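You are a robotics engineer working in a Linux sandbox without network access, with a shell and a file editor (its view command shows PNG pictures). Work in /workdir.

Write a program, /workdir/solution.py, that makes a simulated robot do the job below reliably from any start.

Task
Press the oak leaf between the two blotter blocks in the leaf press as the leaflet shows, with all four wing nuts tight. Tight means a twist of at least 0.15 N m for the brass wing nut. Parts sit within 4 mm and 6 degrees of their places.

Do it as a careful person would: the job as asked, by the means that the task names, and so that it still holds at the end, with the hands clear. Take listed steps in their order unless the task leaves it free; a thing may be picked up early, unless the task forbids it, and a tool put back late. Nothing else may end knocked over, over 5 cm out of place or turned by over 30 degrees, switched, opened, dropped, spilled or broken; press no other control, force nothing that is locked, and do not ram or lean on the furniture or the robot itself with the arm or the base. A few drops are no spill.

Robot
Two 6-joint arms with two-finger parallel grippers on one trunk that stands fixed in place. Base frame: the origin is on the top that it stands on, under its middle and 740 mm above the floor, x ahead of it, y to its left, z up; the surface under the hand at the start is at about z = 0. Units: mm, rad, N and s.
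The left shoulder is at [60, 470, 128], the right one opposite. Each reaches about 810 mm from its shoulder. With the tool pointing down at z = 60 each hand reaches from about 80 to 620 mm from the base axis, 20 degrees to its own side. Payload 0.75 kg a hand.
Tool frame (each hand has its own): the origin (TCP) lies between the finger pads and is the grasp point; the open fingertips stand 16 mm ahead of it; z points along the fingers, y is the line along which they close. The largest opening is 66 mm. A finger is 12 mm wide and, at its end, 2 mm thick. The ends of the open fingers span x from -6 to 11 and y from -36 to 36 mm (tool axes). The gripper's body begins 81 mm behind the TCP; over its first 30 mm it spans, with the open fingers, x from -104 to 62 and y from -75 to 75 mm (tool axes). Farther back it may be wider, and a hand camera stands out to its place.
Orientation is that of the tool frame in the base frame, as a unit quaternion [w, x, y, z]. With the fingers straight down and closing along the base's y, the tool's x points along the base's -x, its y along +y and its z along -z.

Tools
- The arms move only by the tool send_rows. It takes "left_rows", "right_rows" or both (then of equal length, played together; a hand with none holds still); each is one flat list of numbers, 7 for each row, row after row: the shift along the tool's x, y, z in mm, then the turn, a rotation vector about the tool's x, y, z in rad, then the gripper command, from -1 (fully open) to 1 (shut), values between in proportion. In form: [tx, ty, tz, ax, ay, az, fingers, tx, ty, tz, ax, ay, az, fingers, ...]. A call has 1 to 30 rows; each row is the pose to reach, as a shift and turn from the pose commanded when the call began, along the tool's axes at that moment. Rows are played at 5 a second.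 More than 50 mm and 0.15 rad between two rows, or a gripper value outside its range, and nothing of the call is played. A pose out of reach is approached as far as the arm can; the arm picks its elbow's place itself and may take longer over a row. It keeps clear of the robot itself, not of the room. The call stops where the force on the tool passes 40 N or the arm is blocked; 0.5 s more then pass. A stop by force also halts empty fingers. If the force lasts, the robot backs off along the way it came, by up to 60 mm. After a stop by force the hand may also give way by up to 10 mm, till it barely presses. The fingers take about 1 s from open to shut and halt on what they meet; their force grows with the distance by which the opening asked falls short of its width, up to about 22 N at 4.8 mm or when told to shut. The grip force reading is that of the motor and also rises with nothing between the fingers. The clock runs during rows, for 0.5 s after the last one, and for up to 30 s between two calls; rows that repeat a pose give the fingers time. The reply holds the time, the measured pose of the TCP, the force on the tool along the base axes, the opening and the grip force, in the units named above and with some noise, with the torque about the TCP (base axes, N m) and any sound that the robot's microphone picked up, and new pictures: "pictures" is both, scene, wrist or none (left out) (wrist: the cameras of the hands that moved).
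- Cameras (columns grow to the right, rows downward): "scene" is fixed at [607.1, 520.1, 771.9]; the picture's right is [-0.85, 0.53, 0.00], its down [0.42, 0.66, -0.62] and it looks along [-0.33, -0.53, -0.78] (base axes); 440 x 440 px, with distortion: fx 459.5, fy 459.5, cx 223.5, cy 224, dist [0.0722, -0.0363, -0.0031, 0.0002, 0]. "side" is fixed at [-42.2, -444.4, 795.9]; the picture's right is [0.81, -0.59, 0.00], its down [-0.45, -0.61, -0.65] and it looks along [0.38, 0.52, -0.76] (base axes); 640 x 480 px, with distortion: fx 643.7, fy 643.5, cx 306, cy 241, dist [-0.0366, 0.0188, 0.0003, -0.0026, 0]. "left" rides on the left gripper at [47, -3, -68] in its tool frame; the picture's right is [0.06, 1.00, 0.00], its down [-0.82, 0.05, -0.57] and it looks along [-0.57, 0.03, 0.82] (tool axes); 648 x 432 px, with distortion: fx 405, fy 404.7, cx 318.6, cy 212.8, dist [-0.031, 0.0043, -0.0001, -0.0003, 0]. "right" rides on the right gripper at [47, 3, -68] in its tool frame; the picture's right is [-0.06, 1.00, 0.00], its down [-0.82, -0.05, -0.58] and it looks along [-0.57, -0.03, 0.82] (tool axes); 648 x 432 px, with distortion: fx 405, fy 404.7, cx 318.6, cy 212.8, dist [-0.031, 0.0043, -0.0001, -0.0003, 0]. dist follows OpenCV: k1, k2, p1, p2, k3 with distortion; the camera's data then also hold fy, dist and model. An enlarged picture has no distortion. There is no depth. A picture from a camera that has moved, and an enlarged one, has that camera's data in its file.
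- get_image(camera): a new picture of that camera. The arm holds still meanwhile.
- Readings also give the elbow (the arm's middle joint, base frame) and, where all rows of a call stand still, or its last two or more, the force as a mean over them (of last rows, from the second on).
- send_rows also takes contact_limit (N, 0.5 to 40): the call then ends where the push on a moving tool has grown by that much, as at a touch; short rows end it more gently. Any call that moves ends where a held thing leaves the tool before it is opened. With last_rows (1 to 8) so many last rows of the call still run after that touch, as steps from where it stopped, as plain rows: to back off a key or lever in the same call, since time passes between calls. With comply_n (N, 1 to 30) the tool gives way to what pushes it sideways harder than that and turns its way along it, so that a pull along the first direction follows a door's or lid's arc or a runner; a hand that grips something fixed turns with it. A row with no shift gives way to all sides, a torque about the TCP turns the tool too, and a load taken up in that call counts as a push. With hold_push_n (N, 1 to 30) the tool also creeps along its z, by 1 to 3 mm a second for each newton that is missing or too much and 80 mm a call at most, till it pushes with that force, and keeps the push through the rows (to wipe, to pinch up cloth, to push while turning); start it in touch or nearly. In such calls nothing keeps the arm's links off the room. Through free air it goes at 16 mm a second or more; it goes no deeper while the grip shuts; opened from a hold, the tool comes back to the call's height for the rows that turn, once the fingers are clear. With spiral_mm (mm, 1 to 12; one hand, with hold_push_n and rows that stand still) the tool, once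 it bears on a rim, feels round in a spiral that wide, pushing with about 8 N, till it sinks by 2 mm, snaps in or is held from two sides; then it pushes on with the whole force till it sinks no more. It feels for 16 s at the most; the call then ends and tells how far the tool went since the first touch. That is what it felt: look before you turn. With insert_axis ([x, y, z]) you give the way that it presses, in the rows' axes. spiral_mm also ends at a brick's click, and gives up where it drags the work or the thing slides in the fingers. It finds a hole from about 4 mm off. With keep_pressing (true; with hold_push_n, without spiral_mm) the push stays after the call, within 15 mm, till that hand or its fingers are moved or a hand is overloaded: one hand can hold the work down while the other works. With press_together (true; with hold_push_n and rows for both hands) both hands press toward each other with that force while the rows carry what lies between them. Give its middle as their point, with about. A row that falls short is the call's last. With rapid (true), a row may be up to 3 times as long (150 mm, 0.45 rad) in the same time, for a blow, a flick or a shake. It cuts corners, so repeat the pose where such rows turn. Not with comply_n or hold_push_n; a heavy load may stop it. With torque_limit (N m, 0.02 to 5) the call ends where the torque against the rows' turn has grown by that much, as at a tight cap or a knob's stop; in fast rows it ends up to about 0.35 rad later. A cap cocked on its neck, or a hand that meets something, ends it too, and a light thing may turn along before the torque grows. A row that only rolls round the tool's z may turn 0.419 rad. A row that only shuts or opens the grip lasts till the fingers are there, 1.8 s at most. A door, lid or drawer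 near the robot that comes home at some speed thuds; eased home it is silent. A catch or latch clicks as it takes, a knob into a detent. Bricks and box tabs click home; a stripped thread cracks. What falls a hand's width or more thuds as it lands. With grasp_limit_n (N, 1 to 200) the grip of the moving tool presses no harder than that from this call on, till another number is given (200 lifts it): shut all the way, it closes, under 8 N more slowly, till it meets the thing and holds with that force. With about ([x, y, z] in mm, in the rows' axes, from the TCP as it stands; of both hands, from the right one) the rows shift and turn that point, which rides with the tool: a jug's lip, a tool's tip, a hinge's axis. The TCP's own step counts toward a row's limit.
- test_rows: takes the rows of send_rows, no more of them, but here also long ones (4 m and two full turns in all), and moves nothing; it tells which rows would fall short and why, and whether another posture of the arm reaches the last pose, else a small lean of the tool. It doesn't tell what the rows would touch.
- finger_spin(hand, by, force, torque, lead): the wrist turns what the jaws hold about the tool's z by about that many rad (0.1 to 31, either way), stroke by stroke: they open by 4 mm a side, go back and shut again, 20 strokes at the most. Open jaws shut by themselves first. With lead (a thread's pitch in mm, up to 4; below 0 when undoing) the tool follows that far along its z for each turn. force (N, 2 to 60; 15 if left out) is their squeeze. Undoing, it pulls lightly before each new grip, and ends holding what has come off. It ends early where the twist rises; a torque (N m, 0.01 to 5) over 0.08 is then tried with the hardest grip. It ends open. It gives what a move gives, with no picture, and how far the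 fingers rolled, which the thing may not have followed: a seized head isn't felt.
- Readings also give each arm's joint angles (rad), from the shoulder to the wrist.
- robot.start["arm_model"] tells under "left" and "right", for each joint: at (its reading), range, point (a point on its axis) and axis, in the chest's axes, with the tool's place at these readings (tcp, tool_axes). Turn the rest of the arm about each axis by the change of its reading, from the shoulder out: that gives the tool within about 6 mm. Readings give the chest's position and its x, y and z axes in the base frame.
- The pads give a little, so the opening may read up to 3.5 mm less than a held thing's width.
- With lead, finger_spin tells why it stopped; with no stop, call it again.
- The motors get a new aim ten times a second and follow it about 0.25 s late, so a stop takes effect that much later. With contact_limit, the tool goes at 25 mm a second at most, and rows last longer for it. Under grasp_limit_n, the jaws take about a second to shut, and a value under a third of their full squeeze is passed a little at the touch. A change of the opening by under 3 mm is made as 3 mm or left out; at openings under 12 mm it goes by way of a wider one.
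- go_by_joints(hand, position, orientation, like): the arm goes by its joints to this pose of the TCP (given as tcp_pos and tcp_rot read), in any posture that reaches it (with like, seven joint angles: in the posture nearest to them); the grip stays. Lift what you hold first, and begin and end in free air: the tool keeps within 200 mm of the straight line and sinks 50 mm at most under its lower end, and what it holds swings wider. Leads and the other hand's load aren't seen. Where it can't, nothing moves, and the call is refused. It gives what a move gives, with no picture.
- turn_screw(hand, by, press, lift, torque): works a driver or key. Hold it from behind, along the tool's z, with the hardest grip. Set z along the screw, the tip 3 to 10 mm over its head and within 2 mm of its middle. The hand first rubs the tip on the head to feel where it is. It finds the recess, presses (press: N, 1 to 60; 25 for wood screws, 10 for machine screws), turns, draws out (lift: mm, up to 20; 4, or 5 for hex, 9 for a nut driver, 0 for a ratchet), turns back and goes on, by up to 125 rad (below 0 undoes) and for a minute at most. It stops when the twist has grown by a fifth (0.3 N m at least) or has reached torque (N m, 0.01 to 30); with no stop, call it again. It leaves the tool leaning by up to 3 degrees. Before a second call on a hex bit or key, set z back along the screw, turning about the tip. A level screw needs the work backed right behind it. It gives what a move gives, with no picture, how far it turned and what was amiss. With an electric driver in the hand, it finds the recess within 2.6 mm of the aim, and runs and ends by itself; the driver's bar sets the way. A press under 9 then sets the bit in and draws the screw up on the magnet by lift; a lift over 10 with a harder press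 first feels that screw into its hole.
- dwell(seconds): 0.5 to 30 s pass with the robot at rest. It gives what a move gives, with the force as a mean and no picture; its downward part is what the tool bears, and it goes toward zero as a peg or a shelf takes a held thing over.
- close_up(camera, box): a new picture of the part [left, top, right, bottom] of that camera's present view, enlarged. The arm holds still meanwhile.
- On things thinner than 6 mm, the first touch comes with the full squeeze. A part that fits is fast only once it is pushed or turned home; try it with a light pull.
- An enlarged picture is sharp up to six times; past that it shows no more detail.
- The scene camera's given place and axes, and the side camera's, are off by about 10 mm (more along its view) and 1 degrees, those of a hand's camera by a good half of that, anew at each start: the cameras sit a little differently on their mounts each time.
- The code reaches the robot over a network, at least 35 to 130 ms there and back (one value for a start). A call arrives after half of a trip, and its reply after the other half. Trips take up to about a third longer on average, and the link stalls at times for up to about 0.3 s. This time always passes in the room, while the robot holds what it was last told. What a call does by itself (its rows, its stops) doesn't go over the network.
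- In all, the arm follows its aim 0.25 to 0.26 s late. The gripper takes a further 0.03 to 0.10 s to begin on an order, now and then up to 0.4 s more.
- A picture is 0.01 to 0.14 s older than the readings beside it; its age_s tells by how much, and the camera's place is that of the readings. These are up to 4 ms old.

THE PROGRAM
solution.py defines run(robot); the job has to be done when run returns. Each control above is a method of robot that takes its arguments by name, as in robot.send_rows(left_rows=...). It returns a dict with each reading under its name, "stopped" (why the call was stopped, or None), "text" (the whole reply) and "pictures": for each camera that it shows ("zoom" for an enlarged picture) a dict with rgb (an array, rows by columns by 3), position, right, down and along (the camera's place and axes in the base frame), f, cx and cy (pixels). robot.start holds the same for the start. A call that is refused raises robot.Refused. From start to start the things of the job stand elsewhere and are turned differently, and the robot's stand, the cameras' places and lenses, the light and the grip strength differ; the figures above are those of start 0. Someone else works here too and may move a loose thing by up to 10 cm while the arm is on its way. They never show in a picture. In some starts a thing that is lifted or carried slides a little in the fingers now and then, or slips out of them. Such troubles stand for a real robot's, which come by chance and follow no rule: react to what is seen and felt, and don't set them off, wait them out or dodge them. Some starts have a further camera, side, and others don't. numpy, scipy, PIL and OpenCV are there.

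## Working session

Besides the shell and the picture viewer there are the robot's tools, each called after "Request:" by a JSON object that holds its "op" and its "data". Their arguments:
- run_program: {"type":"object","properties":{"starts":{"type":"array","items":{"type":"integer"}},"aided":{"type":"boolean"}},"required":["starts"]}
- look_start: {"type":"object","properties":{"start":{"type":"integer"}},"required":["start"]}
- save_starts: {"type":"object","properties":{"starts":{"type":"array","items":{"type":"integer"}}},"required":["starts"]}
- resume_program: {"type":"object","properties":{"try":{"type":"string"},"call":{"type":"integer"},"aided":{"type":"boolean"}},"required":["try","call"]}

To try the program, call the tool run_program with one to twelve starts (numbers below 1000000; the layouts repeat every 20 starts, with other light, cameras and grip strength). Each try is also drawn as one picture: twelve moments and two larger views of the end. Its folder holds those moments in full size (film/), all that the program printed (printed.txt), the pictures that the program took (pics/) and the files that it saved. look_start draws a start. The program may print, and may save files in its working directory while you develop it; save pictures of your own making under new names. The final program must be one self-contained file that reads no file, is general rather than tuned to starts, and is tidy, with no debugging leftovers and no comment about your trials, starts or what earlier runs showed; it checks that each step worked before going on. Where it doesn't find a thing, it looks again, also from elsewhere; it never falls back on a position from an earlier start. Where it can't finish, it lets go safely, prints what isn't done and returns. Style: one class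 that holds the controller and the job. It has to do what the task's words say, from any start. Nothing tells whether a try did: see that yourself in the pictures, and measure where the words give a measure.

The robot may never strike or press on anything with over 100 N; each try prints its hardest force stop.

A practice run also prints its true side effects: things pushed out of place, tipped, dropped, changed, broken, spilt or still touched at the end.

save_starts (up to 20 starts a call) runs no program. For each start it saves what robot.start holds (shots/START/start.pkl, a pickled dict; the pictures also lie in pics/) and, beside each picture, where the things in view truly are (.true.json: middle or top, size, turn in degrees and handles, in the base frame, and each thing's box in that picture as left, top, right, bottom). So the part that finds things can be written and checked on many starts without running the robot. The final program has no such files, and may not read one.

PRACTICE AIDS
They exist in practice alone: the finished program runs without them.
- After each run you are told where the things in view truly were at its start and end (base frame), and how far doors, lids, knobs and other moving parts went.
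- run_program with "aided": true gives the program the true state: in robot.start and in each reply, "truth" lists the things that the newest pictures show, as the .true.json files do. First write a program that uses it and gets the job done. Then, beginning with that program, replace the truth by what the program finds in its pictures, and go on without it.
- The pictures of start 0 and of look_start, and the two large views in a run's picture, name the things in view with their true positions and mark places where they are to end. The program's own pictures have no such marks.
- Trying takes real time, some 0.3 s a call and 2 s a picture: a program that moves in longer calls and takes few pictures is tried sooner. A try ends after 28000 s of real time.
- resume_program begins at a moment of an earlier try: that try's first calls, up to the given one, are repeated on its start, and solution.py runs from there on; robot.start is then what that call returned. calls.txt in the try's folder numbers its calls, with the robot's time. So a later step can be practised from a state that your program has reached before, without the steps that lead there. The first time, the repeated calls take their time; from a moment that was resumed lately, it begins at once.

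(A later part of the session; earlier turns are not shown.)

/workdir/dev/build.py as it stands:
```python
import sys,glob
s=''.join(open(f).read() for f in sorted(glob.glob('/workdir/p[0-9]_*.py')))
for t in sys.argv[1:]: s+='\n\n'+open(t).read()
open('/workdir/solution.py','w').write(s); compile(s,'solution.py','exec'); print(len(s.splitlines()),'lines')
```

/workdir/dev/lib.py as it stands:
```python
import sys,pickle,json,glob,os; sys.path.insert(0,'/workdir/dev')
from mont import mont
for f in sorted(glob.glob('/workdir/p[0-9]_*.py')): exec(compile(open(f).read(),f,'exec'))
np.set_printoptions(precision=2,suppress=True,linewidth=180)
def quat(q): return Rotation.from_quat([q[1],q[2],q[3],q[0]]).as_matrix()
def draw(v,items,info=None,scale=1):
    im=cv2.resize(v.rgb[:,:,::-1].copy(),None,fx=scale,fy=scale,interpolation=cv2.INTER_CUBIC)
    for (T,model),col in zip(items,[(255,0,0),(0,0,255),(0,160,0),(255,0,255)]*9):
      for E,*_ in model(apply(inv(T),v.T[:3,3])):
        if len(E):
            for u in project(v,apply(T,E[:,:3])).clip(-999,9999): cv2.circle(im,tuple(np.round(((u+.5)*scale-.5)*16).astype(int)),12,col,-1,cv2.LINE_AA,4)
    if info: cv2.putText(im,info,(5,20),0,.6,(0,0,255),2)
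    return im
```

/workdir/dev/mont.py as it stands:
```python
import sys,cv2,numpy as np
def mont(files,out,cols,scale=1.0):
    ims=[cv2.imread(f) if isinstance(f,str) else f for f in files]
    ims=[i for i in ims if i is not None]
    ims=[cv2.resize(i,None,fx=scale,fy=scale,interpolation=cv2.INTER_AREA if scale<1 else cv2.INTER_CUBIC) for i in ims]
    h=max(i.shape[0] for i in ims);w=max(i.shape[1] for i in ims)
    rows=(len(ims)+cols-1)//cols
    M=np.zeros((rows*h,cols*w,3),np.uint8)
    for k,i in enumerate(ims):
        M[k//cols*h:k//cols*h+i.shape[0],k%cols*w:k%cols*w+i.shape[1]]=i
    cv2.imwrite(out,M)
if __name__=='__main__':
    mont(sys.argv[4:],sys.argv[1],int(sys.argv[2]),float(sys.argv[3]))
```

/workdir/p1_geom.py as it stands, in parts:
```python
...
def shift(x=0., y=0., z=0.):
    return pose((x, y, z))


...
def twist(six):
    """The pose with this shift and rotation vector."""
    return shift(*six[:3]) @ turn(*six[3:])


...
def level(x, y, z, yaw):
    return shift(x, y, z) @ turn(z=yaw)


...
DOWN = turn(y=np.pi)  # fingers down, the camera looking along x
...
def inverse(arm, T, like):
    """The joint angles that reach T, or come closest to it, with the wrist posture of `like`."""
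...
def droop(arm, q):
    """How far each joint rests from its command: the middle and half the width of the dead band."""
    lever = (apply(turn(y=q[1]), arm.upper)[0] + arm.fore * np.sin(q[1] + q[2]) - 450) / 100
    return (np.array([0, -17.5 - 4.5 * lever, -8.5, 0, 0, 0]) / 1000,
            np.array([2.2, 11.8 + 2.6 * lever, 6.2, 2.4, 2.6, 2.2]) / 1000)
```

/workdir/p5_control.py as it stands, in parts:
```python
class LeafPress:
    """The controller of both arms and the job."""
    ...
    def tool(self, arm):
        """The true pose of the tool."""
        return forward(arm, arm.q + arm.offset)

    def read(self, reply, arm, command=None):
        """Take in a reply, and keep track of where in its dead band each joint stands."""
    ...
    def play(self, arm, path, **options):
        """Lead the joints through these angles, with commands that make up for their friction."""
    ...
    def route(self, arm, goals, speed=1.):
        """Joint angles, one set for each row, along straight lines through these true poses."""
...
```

```bash
cd /workdir && cat > dev/tail_ctl.py <<'E'
import pickle,os
np.set_printoptions(precision=1,suppress=True,linewidth=180)
def run(robot):
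    J=LeafPress(robot); rng=np.random.default_rng(1); log=[]
    arm=J.left; J.play(arm,J.route(arm,[shift(300,350,230)@DOWN]))
    arm=J.right
    T=level(300,-100,170,0)@DOWN
    rep=robot.go_by_joints(hand='right',position=list(map(float,T[:3,3])),orientation=list(map(float,np.roll(Rotation.from_matrix(T[:3,:3]).as_quat(),1))))
    J.read(rep,arm); C=[T]; orig=robot.send_rows
    class R:
        def send_rows(s,right_rows):
            rep=orig(right_rows=right_rows); C[0]=C[0]@twist(right_rows[-7:-1]); return rep
    J.robot=R()
    def note(tag,goal):
        c=inverse(arm,C[0],arm.q); log.append((r,tag,arm.q.copy(),c-arm.q,droop(arm,arm.q)[0]+arm.slack,inverse(arm,goal,arm.q)-arm.q,J.tool(arm)[:3,3]-goal[:3,3]))
    for k in range(14):
        r=[380,450,500,540,555,570,300][k%7]; h=rng.uniform(.9,1.25)
        goal=level(60+r*np.cos(h),-470+r*np.sin(h),110,h+rng.uniform(-1,1))@DOWN
        for tag,z,sp in (('transit',50,1),('fast',20,1),('slow',8,.15),('slow2',0,.15),('up',8,.15),('upfast',50,1)):
            g=shift(z=z)@goal; J.play(arm,J.route(arm,[g],sp)); note(tag,g)
    pickle.dump(log,open('log.pkl','wb'))
E
python3 dev/build.py dev/tail_ctl.py
cat > dev/t5.py <<'E'
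exec(open('/workdir/dev/lib.py').read())
L=pickle.load(open(sys.argv[1],'rb'))
f=lambda v,k=1e3:' '.join('%5.1f'%x for x in v*k)
for r,tag,q,lag,bel,err,pe in sorted(L,key=lambda r:(r[1],r[0])): print('%3d %-7s'%(r,tag),'| lag',f(lag),'| belief',f(bel[1:3]),'| err',f(err),'|',f(pe,1))
E
```

```text
490 lines
```

Request:
{"op": "run_program", "data": {"starts": [6,3]}}

```text
start 6: the program ran to its end; ended at 152 s after 86 calls; force stops 0; side effects: none; picture: runs/012_start6/film.png
truly, at the start (base frame, mm): leaf press base middle [245.0, -1.0, 40.0], turned 31.0 degrees; blotter block middle [210.0, 220.0, 26.0], turned -90.0 degrees; blotter block middle [390.0, 220.0, 26.0], turned -90.0 degrees; orange oak leaf middle [300.0, 225.0, 22.0], turned -90.0 degrees; press top plate middle [230.0, -255.0, 43.0], turned -90.0 degrees; brass wing nut middle [345.0, -225.0, 15.0], turned 95.0 degrees; brass wing nut middle [416.0, -207.0, 16.0], turned -70.0 degrees; brass wing nut middle [335.0, -295.0, 20.0], turned -90.0 degrees; brass wing nut middle [414.0, -280.0, 16.0], turned -104.0 degrees; press parts board middle [305.0, -15.0, 11.0], turned -90.0 degrees; leaf press leaflet middle [564.0, -5.0, 133.0], turned -91.0 degrees
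truly, at the end (base frame, mm): leaf press base middle [245.0, -1.0, 40.0], turned 31.0 degrees; blotter block middle [210.0, 220.0, 26.0], turned -90.0 degrees; blotter block middle [390.0, 220.0, 26.0], turned -90.0 degrees; orange oak leaf middle [300.0, 225.0, 22.0], turned -90.0 degrees; press top plate middle [230.0, -255.0, 43.0], turned -90.0 degrees; brass wing nut middle [345.0, -225.0, 15.0], turned 95.0 degrees; brass wing nut middle [416.0, -207.0, 16.0], turned -70.0 degrees; brass wing nut middle [335.0, -295.0, 20.0], turned -90.0 degrees; brass wing nut middle [414.0, -280.0, 16.0], turned -104.0 degrees; striped runner middle [341.0, 479.0, 15.0], its own corners [[341.0, 455.0, 1.0], [194.0, 528.0, 25.0], [211.0, 397.0, 1.0], [498.0, 447.0, 1.0]], 25% lying open; press parts board middle [305.0, -15.0, 11.0], turned -90.0 degrees; leaf press leaflet middle [564.0, -5.0, 133.0], turned -91.0 degrees

start 3: the program ran to its end; ended at 143 s after 86 calls; force stops 0; side effects: none; picture: runs/012_start3/film.png
truly, at the start (base frame, mm): leaf press base middle [298.0, 115.0, 40.0], turned -29.0 degrees; blotter block middle [260.0, 320.0, 26.0], turned -90.0 degrees; blotter block middle [440.0, 320.0, 26.0], turned -90.0 degrees; orange oak leaf middle [350.0, 325.0, 22.0], turned -90.0 degrees; press top plate middle [280.0, -155.0, 43.0], turned -90.0 degrees; brass wing nut middle [385.0, -115.0, 20.0], turned -90.0 degrees; brass wing nut middle [455.0, -115.0, 20.0], turned -90.0 degrees; brass wing nut middle [395.0, -191.0, 16.0], turned -108.0 degrees; brass wing nut middle [455.0, -195.0, 20.0], turned -90.0 degrees; press parts board middle [355.0, 85.0, 11.0], turned -90.0 degrees; leaf press leaflet middle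 [619.0, 59.0, 133.0], turned -91.0 degrees
truly, at the end (base frame, mm): leaf press base middle [298.0, 115.0, 40.0], turned -29.0 degrees; blotter block middle [260.0, 320.0, 26.0], turned -90.0 degrees; blotter block middle [440.0, 320.0, 26.0], turned -90.0 degrees; orange oak leaf middle [350.0, 325.0, 22.0], turned -90.0 degrees; press top plate middle [280.0, -155.0, 43.0], turned -90.0 degrees; brass wing nut middle [385.0, -115.0, 20.0], turned -90.0 degrees; brass wing nut middle [455.0, -115.0, 20.0], turned -90.0 degrees; brass wing nut middle [395.0, -191.0, 16.0], turned -108.0 degrees; brass wing nut middle [455.0, -195.0, 20.0], turned -90.0 degrees; striped runner middle [391.0, 580.0, 15.0], its own corners [[391.0, 555.0, 1.0], [244.0, 628.0, 25.0], [261.0, 497.0, 1.0], [548.0, 548.0, 1.0]], 25% lying open; press parts board middle [355.0, 85.0, 11.0], turned -90.0 degrees
```

```bash
cd /workdir && python3 dev/t5.py runs/012_start6/log.pkl
```

```text
300 fast    | lag   3.4   0.2  -3.7  -2.8  -2.5   1.2 | belief  -2.8  -5.7 | err   2.4  21.3  -3.4  -0.9  -3.4   1.1 |  -0.5  -1.8   5.4
300 fast    | lag   1.7   2.0  -8.1  -2.8   2.2  10.6 | belief  -2.8  -6.9 | err   3.2  17.7  -4.6   1.2   2.5   2.5 |   0.6  -1.4   4.0
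380 fast    | lag   2.8  -1.1  -2.6   1.8  -6.7  -4.1 | belief  -4.3  -6.1 | err  -1.2   6.3  -3.8   2.3  -0.7   0.3 |  -0.6  -1.1   1.3
380 fast    | lag   2.3  -2.3  -0.3  -0.8  -4.7   3.2 | belief  -4.4  -2.3 | err   4.0   1.5   5.3  -5.4  -3.7   3.7 |   0.8   0.4   2.1
450 fast    | lag  -1.9  -0.4  -5.9  -4.7  -4.6   0.9 | belief  -5.7  -3.0 | err   1.2   4.0  -0.7  -2.0  -3.3  -1.6 |  -0.4  -0.8   1.6
450 fast    | lag  -3.9  -4.1  -0.7   0.8  -5.4   1.9 | belief  -5.9  -2.3 | err   2.0  -0.2   9.4  -0.6  -6.5  -1.1 |   1.3   0.5   2.7
500 fast    | lag  -3.0  -4.8  -5.7  -1.2   1.6   1.7 | belief -11.0  -2.3 | err  -2.4  -4.4   5.3  -2.8  -1.5  -2.2 |  -1.0   1.7  -0.6
500 fast    | lag   3.6  -1.9  -8.7  -2.7   0.1   4.5 | belief  -6.6  -8.7 | err  -1.8   6.8  -6.4   1.3   1.1  -2.5 |  -1.3  -0.7   1.5
540 fast    | lag  -3.9 -38.6   5.9  -1.8  -8.9   0.2 | belief -35.9  -2.3 | err  -1.1 -13.0  23.8   1.8 -14.9  -3.0 |   0.4   1.4   0.1
540 fast    | lag  -3.8 -40.8   5.5   0.4  -8.5  -3.8 | belief -35.7  -2.3 | err  -1.5  -2.6   6.6  -2.8  -1.2  -1.2 |  -0.8   1.5   0.6
555 fast    | lag  -2.9 -33.2 -13.3   3.0   2.5  -5.7 | belief -36.8  -6.9 | err   0.0  -1.2  -4.6   1.4  -0.4  -5.1 |  -0.1  -0.9  -2.0
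555 fast    | lag  -2.2 -43.1   4.8  -2.1  -7.6   3.6 | belief -36.9  -2.3 | err   0.7 -16.8  27.3  -0.4 -18.5   5.4 |   0.6   0.5  -1.2
570 fast    | lag   2.4  17.5 -65.2   1.3  21.8   0.6 | belief -34.0  -2.3 | err  -0.2 -26.1  58.0   1.4 -37.4   5.6 |  -0.2  -0.8   1.8
570 fast    | lag   2.9  17.4 -61.9  -0.2  25.0   2.4 | belief -13.8  -2.3 | err  -0.2  -5.8  11.2   3.0  -8.7  -4.3 |   0.3  -0.6  -0.1
300 slow    | lag   4.7  -0.1  -4.4  -4.9   2.1   1.7 | belief  -3.0  -6.4 | err   1.3  -0.2  -4.1  -2.1   4.8   0.5 |  -0.2  -0.3  -1.2
300 slow    | lag   1.2   0.2  -5.0   4.1   0.1  -1.5 | belief  -4.4  -3.9 | err  -0.4  -1.6  -1.6   3.1   0.3 -12.0 |   0.2  -0.6  -0.9
380 slow    | lag   0.7  -5.1   0.2  -2.9  -5.4   3.7 | belief  -8.6  -3.0 | err   1.1  -4.2  -0.7  -4.6   1.3   3.7 |  -0.4   0.2  -1.8
380 slow    | lag   4.0  -1.9  -2.7  -6.2   0.3   5.5 | belief  -4.4  -4.6 | err   1.7   0.4  -2.3  -5.4   5.0   1.6 |  -0.2   0.5  -0.5
450 slow    | lag   2.0  -5.0  -0.4  -6.8  -4.6   1.9 | belief -10.4  -2.3 | err   0.8  -4.7   4.9  -2.1  -0.1   3.7 |   0.7   1.0  -0.7
450 slow    | lag   1.2  -2.7  -4.3  -5.1  -1.9  -1.4 | belief  -5.7  -5.7 | err   2.8   1.1  -3.4  -1.7   3.4  -0.1 |   0.6  -0.7  -0.5
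500 slow    | lag  -2.9  -3.9  -5.0  -3.7  -0.2  -0.4 | belief  -9.9  -2.3 | err   0.1  -3.2   0.4  -0.5  -1.6   0.1 |  -0.2  -0.2  -1.5
500 slow    | lag  -1.0  -0.5  -8.7   2.3   2.7  -0.1 | belief  -6.6  -9.0 | err  -2.0   1.6  -6.7   1.5   3.8  -2.8 |  -1.1  -0.3  -1.2
540 slow    | lag  -3.5 -33.9  -9.9  -0.4   3.7  -2.6 | belief -31.7 -14.7 | err   0.5   4.0 -14.8  -1.5  12.1  -1.6 |  -0.2  -0.5  -2.3
540 slow    | lag  -1.5 -34.0  -8.9  -4.5   2.0   0.8 | belief -29.4 -14.7 | err   2.3   6.3 -13.6  -2.8  10.2   4.6 |   0.4  -0.8  -0.7
555 slow    | lag  -2.8 -34.6 -11.6   1.1  -1.3  -1.0 | belief -36.8  -6.2 | err   0.1  -1.0  -3.9  -1.9  -3.4   4.7 |  -0.9  -1.1  -1.7
555 slow    | lag   1.6 -42.3   4.2   1.5  -8.1   4.9 | belief -36.8  -2.3 | err   0.2  -0.0   0.7   8.0  -1.1   1.1 |   1.4  -0.9   0.2
570 slow    | lag   0.1 -42.5   8.6   3.2 -13.7   4.7 | belief -38.2  -2.3 | err  -2.4 -37.9  36.9  -1.4 -16.8   4.3 |  -1.0   1.9 -10.8
570 slow    | lag   2.5 -26.3 -30.3   3.4  12.3   0.3 | belief -37.8 -10.4 | err  -0.4  -0.0  -8.1   1.9   7.4  -2.2 |   0.2   0.2  -2.4
300 slow2   | lag  -0.2  -3.9  -3.9   0.0  -2.1  -1.2 | belief  -6.8  -6.0 | err  -4.9  -4.0  -3.7   5.0   0.5  -2.9 |  -1.1  -0.7  -2.2
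300 slow2   | lag  -3.4  -0.9  -1.9  -0.5  -3.4  -0.6 | belief  -5.5  -2.3 | err  -0.6  -2.7   1.4  -4.6  -3.1   0.9 |  -1.0   0.3  -0.4
380 slow2   | lag   5.9  -2.9   0.0  -7.5  -5.5   8.4 | belief  -6.4  -3.1 | err   2.0  -2.1  -0.8  -4.5   1.2   4.6 |  -0.1   0.0  -1.0
380 slow2   | lag   2.8  -1.3  -4.4  -2.1   1.1  -0.8 | belief  -4.4  -6.2 | err  -1.2   0.5  -3.9   4.1   5.8  -6.4 |   0.2  -0.2  -0.9
450 slow2   | lag   3.5  -5.9  -0.6  -0.8  -5.0   2.2 | belief -11.4  -2.4 | err   1.6  -5.7  -0.1   6.1  -0.3  -0.4 |   1.4  -1.3  -2.6
450 slow2   | lag   4.1  -0.1  -8.1  -6.9   0.3   0.6 | belief  -5.7  -9.4 | err   2.9   2.6  -7.1  -1.7   5.6   2.0 |   0.3  -1.2  -0.9
500 slow2   | lag  -2.8  -6.2  -2.3  -4.3  -1.7  -0.2 | belief -12.2  -2.3 | err   0.2  -5.5   2.6  -0.5  -1.5   0.2 |   0.1   0.2  -2.0
500 slow2   | lag  -2.9  -5.9  -0.3  -1.6  -4.7   0.0 | belief -12.0  -2.3 | err  -1.9  -5.3   1.6  -3.8  -3.6   0.1 |  -1.7   0.6  -2.2
540 slow2   | lag   0.8  -4.7  -5.8  -3.3  -0.9  -1.6 | belief  -7.4 -11.3 | err   0.4   5.2  -9.0   0.3   1.0   1.0 |  -0.3  -1.6   0.1
540 slow2   | lag   2.8  -3.6  -7.6  -5.9  -2.0   5.4 | belief  -7.4 -13.7 | err   2.2   8.6 -11.4  -1.4   1.5   4.5 |   0.1  -2.1   1.2
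555 slow2   | lag  -1.8 -28.7 -14.3   0.6   3.1   0.7 | belief -30.8  -9.1 | err   1.0   6.0  -6.8   2.4   4.6   1.8 |   0.8  -0.7   1.3
555 slow2   | lag   1.7 -29.9 -19.5   1.8   9.1   5.2 | belief -24.6 -14.7 | err   0.1  12.1 -23.1   0.3  16.9   0.4 |  -0.3  -0.7  -0.2
570 slow2   | lag  -2.9 -41.4  -1.2  -1.9  -3.5   3.0 | belief -37.9  -9.5 | err  -1.2  -0.6  -7.2  -1.7   8.9  -1.6 |  -0.7   1.0  -2.5
570 slow2   | lag  -2.0 -30.3 -21.6   2.6   8.7  -2.7 | belief -37.9  -5.5 | err  -0.7  -2.2  -3.2  -0.8   3.6  -3.0 |  -0.5   0.3  -2.2
300 transit | lag  -0.9 -20.6  -0.8  -0.6   1.0   0.1 | belief  -2.8  -2.3 | err   2.7  16.1   7.7  -3.6  -2.6   4.7 |   0.6   0.8   7.1
300 transit | lag  -2.0 -17.9  -3.7  -1.0   0.5   8.2 | belief  -5.2  -2.3 | err   3.7  13.4   1.3  -1.8   0.8  10.2 |   0.7  -0.3   4.4
380 transit | lag   4.2 -28.0   1.5  -3.9  -6.0  -4.5 | belief -24.7  -2.3 | err   4.3 -18.8  11.6   1.3  -0.9  -6.5 |   3.3   2.1  -3.8
380 transit | lag  -1.9  -3.7 -18.1   0.1   4.1   2.0 | belief  -4.4 -14.7 | err   4.4   4.0  -0.5   0.4   0.9  -2.0 |   1.4  -1.0   1.4
450 transit | lag  -3.1  -4.2 -14.0   0.4   2.2   2.5 | belief  -5.7 -11.0 | err  -4.0   8.0   3.7  -1.7  -1.6   3.0 |  -1.6   1.4   4.7
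450 transit | lag  -5.9  -3.5 -20.5   0.5   4.7   3.0 | belief  -5.7 -12.2 | err  -3.6   1.4   2.5   3.9  -1.7   0.8 |  -0.6   0.7   1.4
500 transit | lag   0.9   0.4 -24.7   1.6   8.7   3.9 | belief  -6.6 -14.7 | err  -2.9   9.9 -11.2   0.5   5.7   1.5 |  -1.9  -0.5   1.6
500 transit | lag   5.6  -8.4 -14.2   0.2   4.4   7.0 | belief  -6.6 -13.9 | err   1.3   4.1   0.8  -0.6   3.5   4.6 |   0.8   0.3   2.3
540 transit | lag   0.9   5.3 -33.0   0.4  11.4   3.1 | belief  -7.4 -12.4 | err  -0.7   8.4   2.3  -0.9  -2.2  -0.2 |  -0.6  -0.2   5.2
540 transit | lag  -0.2 -13.3  -3.1   3.1  -7.9  -2.5 | belief -10.1  -5.5 | err  -2.2  -2.7   9.2   5.7  -9.5  -0.9 |  -0.2  -0.3   1.3
555 transit | lag  -2.9   0.8 -28.6   1.6  11.9   3.3 | belief  -7.7 -14.7 | err  -0.5   2.6  -0.5   5.3   1.1  -0.4 |   0.7  -0.3   1.3
555 transit | lag  -2.8  12.0 -53.5  -1.8  25.3  -2.3 | belief  -7.7 -14.7 | err  -3.3  12.5 -27.1   0.0  14.6  -0.2 |  -2.0   0.2  -0.9
570 transit | lag   2.5 -11.8 -23.3  -0.0   7.6  -5.0 | belief  -7.9 -14.7 | err   1.5   2.4 -23.3  -1.9  10.3  -2.2 |  -3.1  -8.3  -8.7
570 transit | lag   3.2  23.8 -86.0  -1.5  39.1   7.0 | belief  -7.8 -14.7 | err   1.7  39.7 -86.0  -3.1  49.7   4.1 |  -2.3  -7.7  -5.4
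300 up      | lag  -5.4 -22.0 -14.5   4.5   1.6  -5.7 | belief -18.7 -14.7 | err  -5.3  -6.4  -1.8   4.4  -1.0  -3.0 |  -1.1  -0.3  -2.4
300 up      | lag  -3.9 -18.5 -16.4  -5.3   4.0   2.0 | belief -18.7 -14.7 | err  -0.5  -4.3  -2.2  -4.5   2.2  -0.9 |  -1.0   0.2  -1.9
380 up      | lag   3.5 -26.7 -16.0  -3.7   4.6   1.0 | belief -24.4 -14.7 | err  -2.7  -5.7  -4.7   3.8   6.1  -7.4 |  -0.4  -0.1  -3.5
380 up      | lag  -0.6 -24.4 -17.2   1.1   4.7  -1.3 | belief -24.3 -14.7 | err  -0.4  -3.1  -4.4   2.5   3.7  -0.5 |  -0.1  -0.7  -2.4
450 up      | lag   2.4 -32.3 -13.6   1.2   3.3   0.4 | belief -29.4 -14.7 | err  -1.2  -8.3  -0.9   1.9   3.1   2.3 |   0.0   0.3  -4.0
450 up      | lag   3.0 -29.0 -14.7  -2.8   2.1  -0.7 | belief -29.4 -14.7 | err  -1.3  -5.2  -1.6   4.1   1.8  -3.7 |   0.1  -0.2  -2.8
500 up      | lag  -2.8 -34.5 -18.1  -1.5   7.9  -0.8 | belief -32.9 -14.7 | err  -0.1  -7.7  -3.3   2.8   4.3  -0.6 |   0.4  -0.3  -4.8
500 up      | lag  -2.5 -36.2 -14.0  -7.8   2.4   2.5 | belief -33.0 -14.7 | err   0.3  -9.3  -1.5  -5.2   2.0   2.4 |  -0.8   0.4  -5.1
540 up      | lag   1.0  -8.5 -17.9   1.1   2.9   2.6 | belief -11.1 -14.7 | err   0.1  -3.7  -8.7  -0.1  -0.4   0.8 |  -0.6  -1.8  -4.6
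540 up      | lag   4.5  -5.3 -17.7  -6.0   4.3   9.3 | belief  -9.0 -14.7 | err   1.7  -1.6  -9.4  -0.1   2.6   4.0 |   0.3  -1.6  -3.7
555 up      | lag   1.5  -0.7 -28.5   6.4   9.5  -0.3 | belief  -7.7 -14.7 | err   0.0   4.7  -8.0   3.4   5.4  -1.0 |   0.5  -0.6   0.2
555 up      | lag   1.4  -6.8 -13.2   0.3   4.7   2.3 | belief  -7.7  -8.0 | err  -0.3   5.9   6.7  -1.6  -4.5  -2.9 |  -0.3   0.5   5.3
570 up      | lag  -1.4   0.5 -36.4  -4.6  13.8  -1.7 | belief  -8.0 -14.7 | err   1.5  13.1 -32.0  -2.8  18.3  -2.0 |  -0.1  -0.9  -2.0
570 up      | lag  -2.8  -9.4 -10.5  -6.0  -1.2  -3.8 | belief -19.4  -2.3 | err  -0.8 -11.4  25.2  -4.6 -14.1  -1.1 |  -1.1   1.0   0.9
300 upfast  | lag  -2.9 -18.4 -17.1   2.0   0.2   4.6 | belief -15.1 -14.7 | err   2.8   3.5  -2.6  -2.5  -2.5  10.2 |  -0.4  -1.3   0.3
300 upfast  | lag   3.7 -17.1 -18.1  -9.6   5.7   4.5 | belief -17.5 -14.7 | err   7.2   1.1  -1.5  -4.4   1.7   6.1 |   1.1  -0.7  -0.1
380 upfast  | lag   0.9 -31.6  -9.0   1.1  -1.9  -4.7 | belief -24.4  -7.3 | err  -1.5  -5.2   7.4   3.7  -6.6  -5.6 |   0.5   0.6   0.2
380 upfast  | lag  -2.3 -22.6 -21.2   0.1   5.2  -2.2 | belief -22.8 -14.7 | err  -1.8   1.6  -3.7  -1.1   0.5  -0.8 |  -1.3  -0.3  -0.5
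450 upfast  | lag  -0.5 -32.1 -14.1   1.2   1.8  -0.6 | belief -29.3 -14.7 | err   0.1  -0.0  -0.3  -0.1  -1.7  -3.0 |  -0.2  -0.4  -0.1
450 upfast  | lag  -0.1 -35.4  -8.1   1.0  -4.8  -1.9 | belief -29.4  -8.2 | err  -0.4  -6.3   6.5   2.9  -6.8  -0.3 |   0.5   0.1  -0.9
500 upfast  | lag  -2.2 -28.8 -25.8   2.2   8.8  -0.4 | belief -28.3 -14.7 | err   0.5   4.6  -5.9   1.7   0.3   0.4 |  -0.2  -1.4   0.5
500 upfast  | lag   1.9 -35.8 -11.1  -2.1  -0.4  -1.0 | belief -32.6 -11.9 | err  -0.2   0.3   2.8   5.6  -2.8  -5.1 |   0.8  -0.6   1.0
540 upfast  | lag   2.0  -6.6 -22.0  -0.2   7.7   3.9 | belief  -9.6 -14.7 | err   0.9  -2.2  -3.4  -1.3   4.1   1.4 |   0.4   0.2  -2.2
540 upfast  | lag   2.4  -3.3 -20.1  -4.6   7.6  -1.6 | belief  -7.8 -14.7 | err  -2.4  -0.3  -1.1   1.5   2.8 -10.6 |  -0.7   0.8  -0.5
555 upfast  | lag   1.2  20.0 -68.4   1.1  37.1   0.3 | belief  -7.7 -14.7 | err  -0.0  11.8 -22.0  -5.4  18.7   3.3 |  -0.6   1.1   0.2
555 upfast  | lag  -2.8  -6.9 -16.9  -1.0   4.2  -1.3 | belief -13.0  -2.3 | err  -0.1  -5.4  13.4   2.0 -10.2  -2.0 |   0.1  -0.4   0.9
570 upfast  | lag   3.0  -6.7 -58.2  -3.7  27.1  -3.3 | belief  -7.8 -14.7 | err   1.3  39.8 -58.2   1.1  31.8  -1.3 |  -2.7  -8.5   2.5
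570 upfast  | lag  -2.8  -0.7 -56.5  -2.4  24.7  -5.4 | belief  -7.8 -14.7 | err  -0.3  37.9 -56.5   3.8  32.3  -1.1 |  -2.3  -8.3   1.9
```

```bash
cd /workdir
ls runs/002_start6 runs/002_start6/pics runs/003_start6 pics
```

```text
pics:

runs/002_start6:
base.png
calls.txt
film
film.png
leaf.png
lf1.png
lf2.png
lf3.png
lf4.png
lf5.png
nuts.png
pics
plate.png
printed.txt
solution.py

runs/002_start6/pics:
000_left.json
000_left.png
000_right.json
000_right.png
000_scene.json
000_scene.png
000_side.json
000_side.png
001_zoom.json
001_zoom.png
002_zoom.json
002_zoom.png
003_zoom.json
003_zoom.png
004_zoom.json
004_zoom.png
005_zoom.json
005_zoom.png
006_zoom.json
006_zoom.png
007_zoom.json
007_zoom.png
008_zoom.json
008_zoom.png
009_zoom.json
009_zoom.png

runs/003_start6:
calls.txt
film
film.png
l_blot.png
l_g-0.5.png
l_g0.5.png
l_g0.png
l_g1.png
l_high.png
l_leaf.png
l_leaf2.png
log.pkl
pics
printed.txt
r_base.png
r_high.png
r_nut.png
r_nut2.png
r_plate.png
solution.py
```

```bash
cd /workdir && python3 dev/mont.py dev/m1.png 2 1 runs/002_start6/lf{1,2,3,4,5}.png; cat runs/002_start6/solution.py
```

```text
import numpy as np, cv2
def sv(n,p): cv2.imwrite(n,p['rgb'][:,:,::-1])
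def run(robot):
    for n,c,b in [('lf1','scene',[215,70,440,295]),('lf2','scene',[220,90,340,210]),('lf3','scene',[310,110,430,230]),('lf4','scene',[210,150,330,270]),('lf5','scene',[300,170,420,290]),
      ('nuts','scene',[300,260,390,350]),('base','scene',[130,215,250,335]),('plate','scene',[230,280,410,440]),('leaf','scene',[40,170,210,290])]:
        r=robot.close_up(camera=c,box=b)
        sv(n+'.png',r['pictures']['zoom'])
        print(n,{k:(v if k!='rgb' else v.shape) for k,v in r['pictures']['zoom'].items()})
    print(r['text'])
    print(r.keys())
    print([a for a in dir(robot) if not a.startswith('_')])
```

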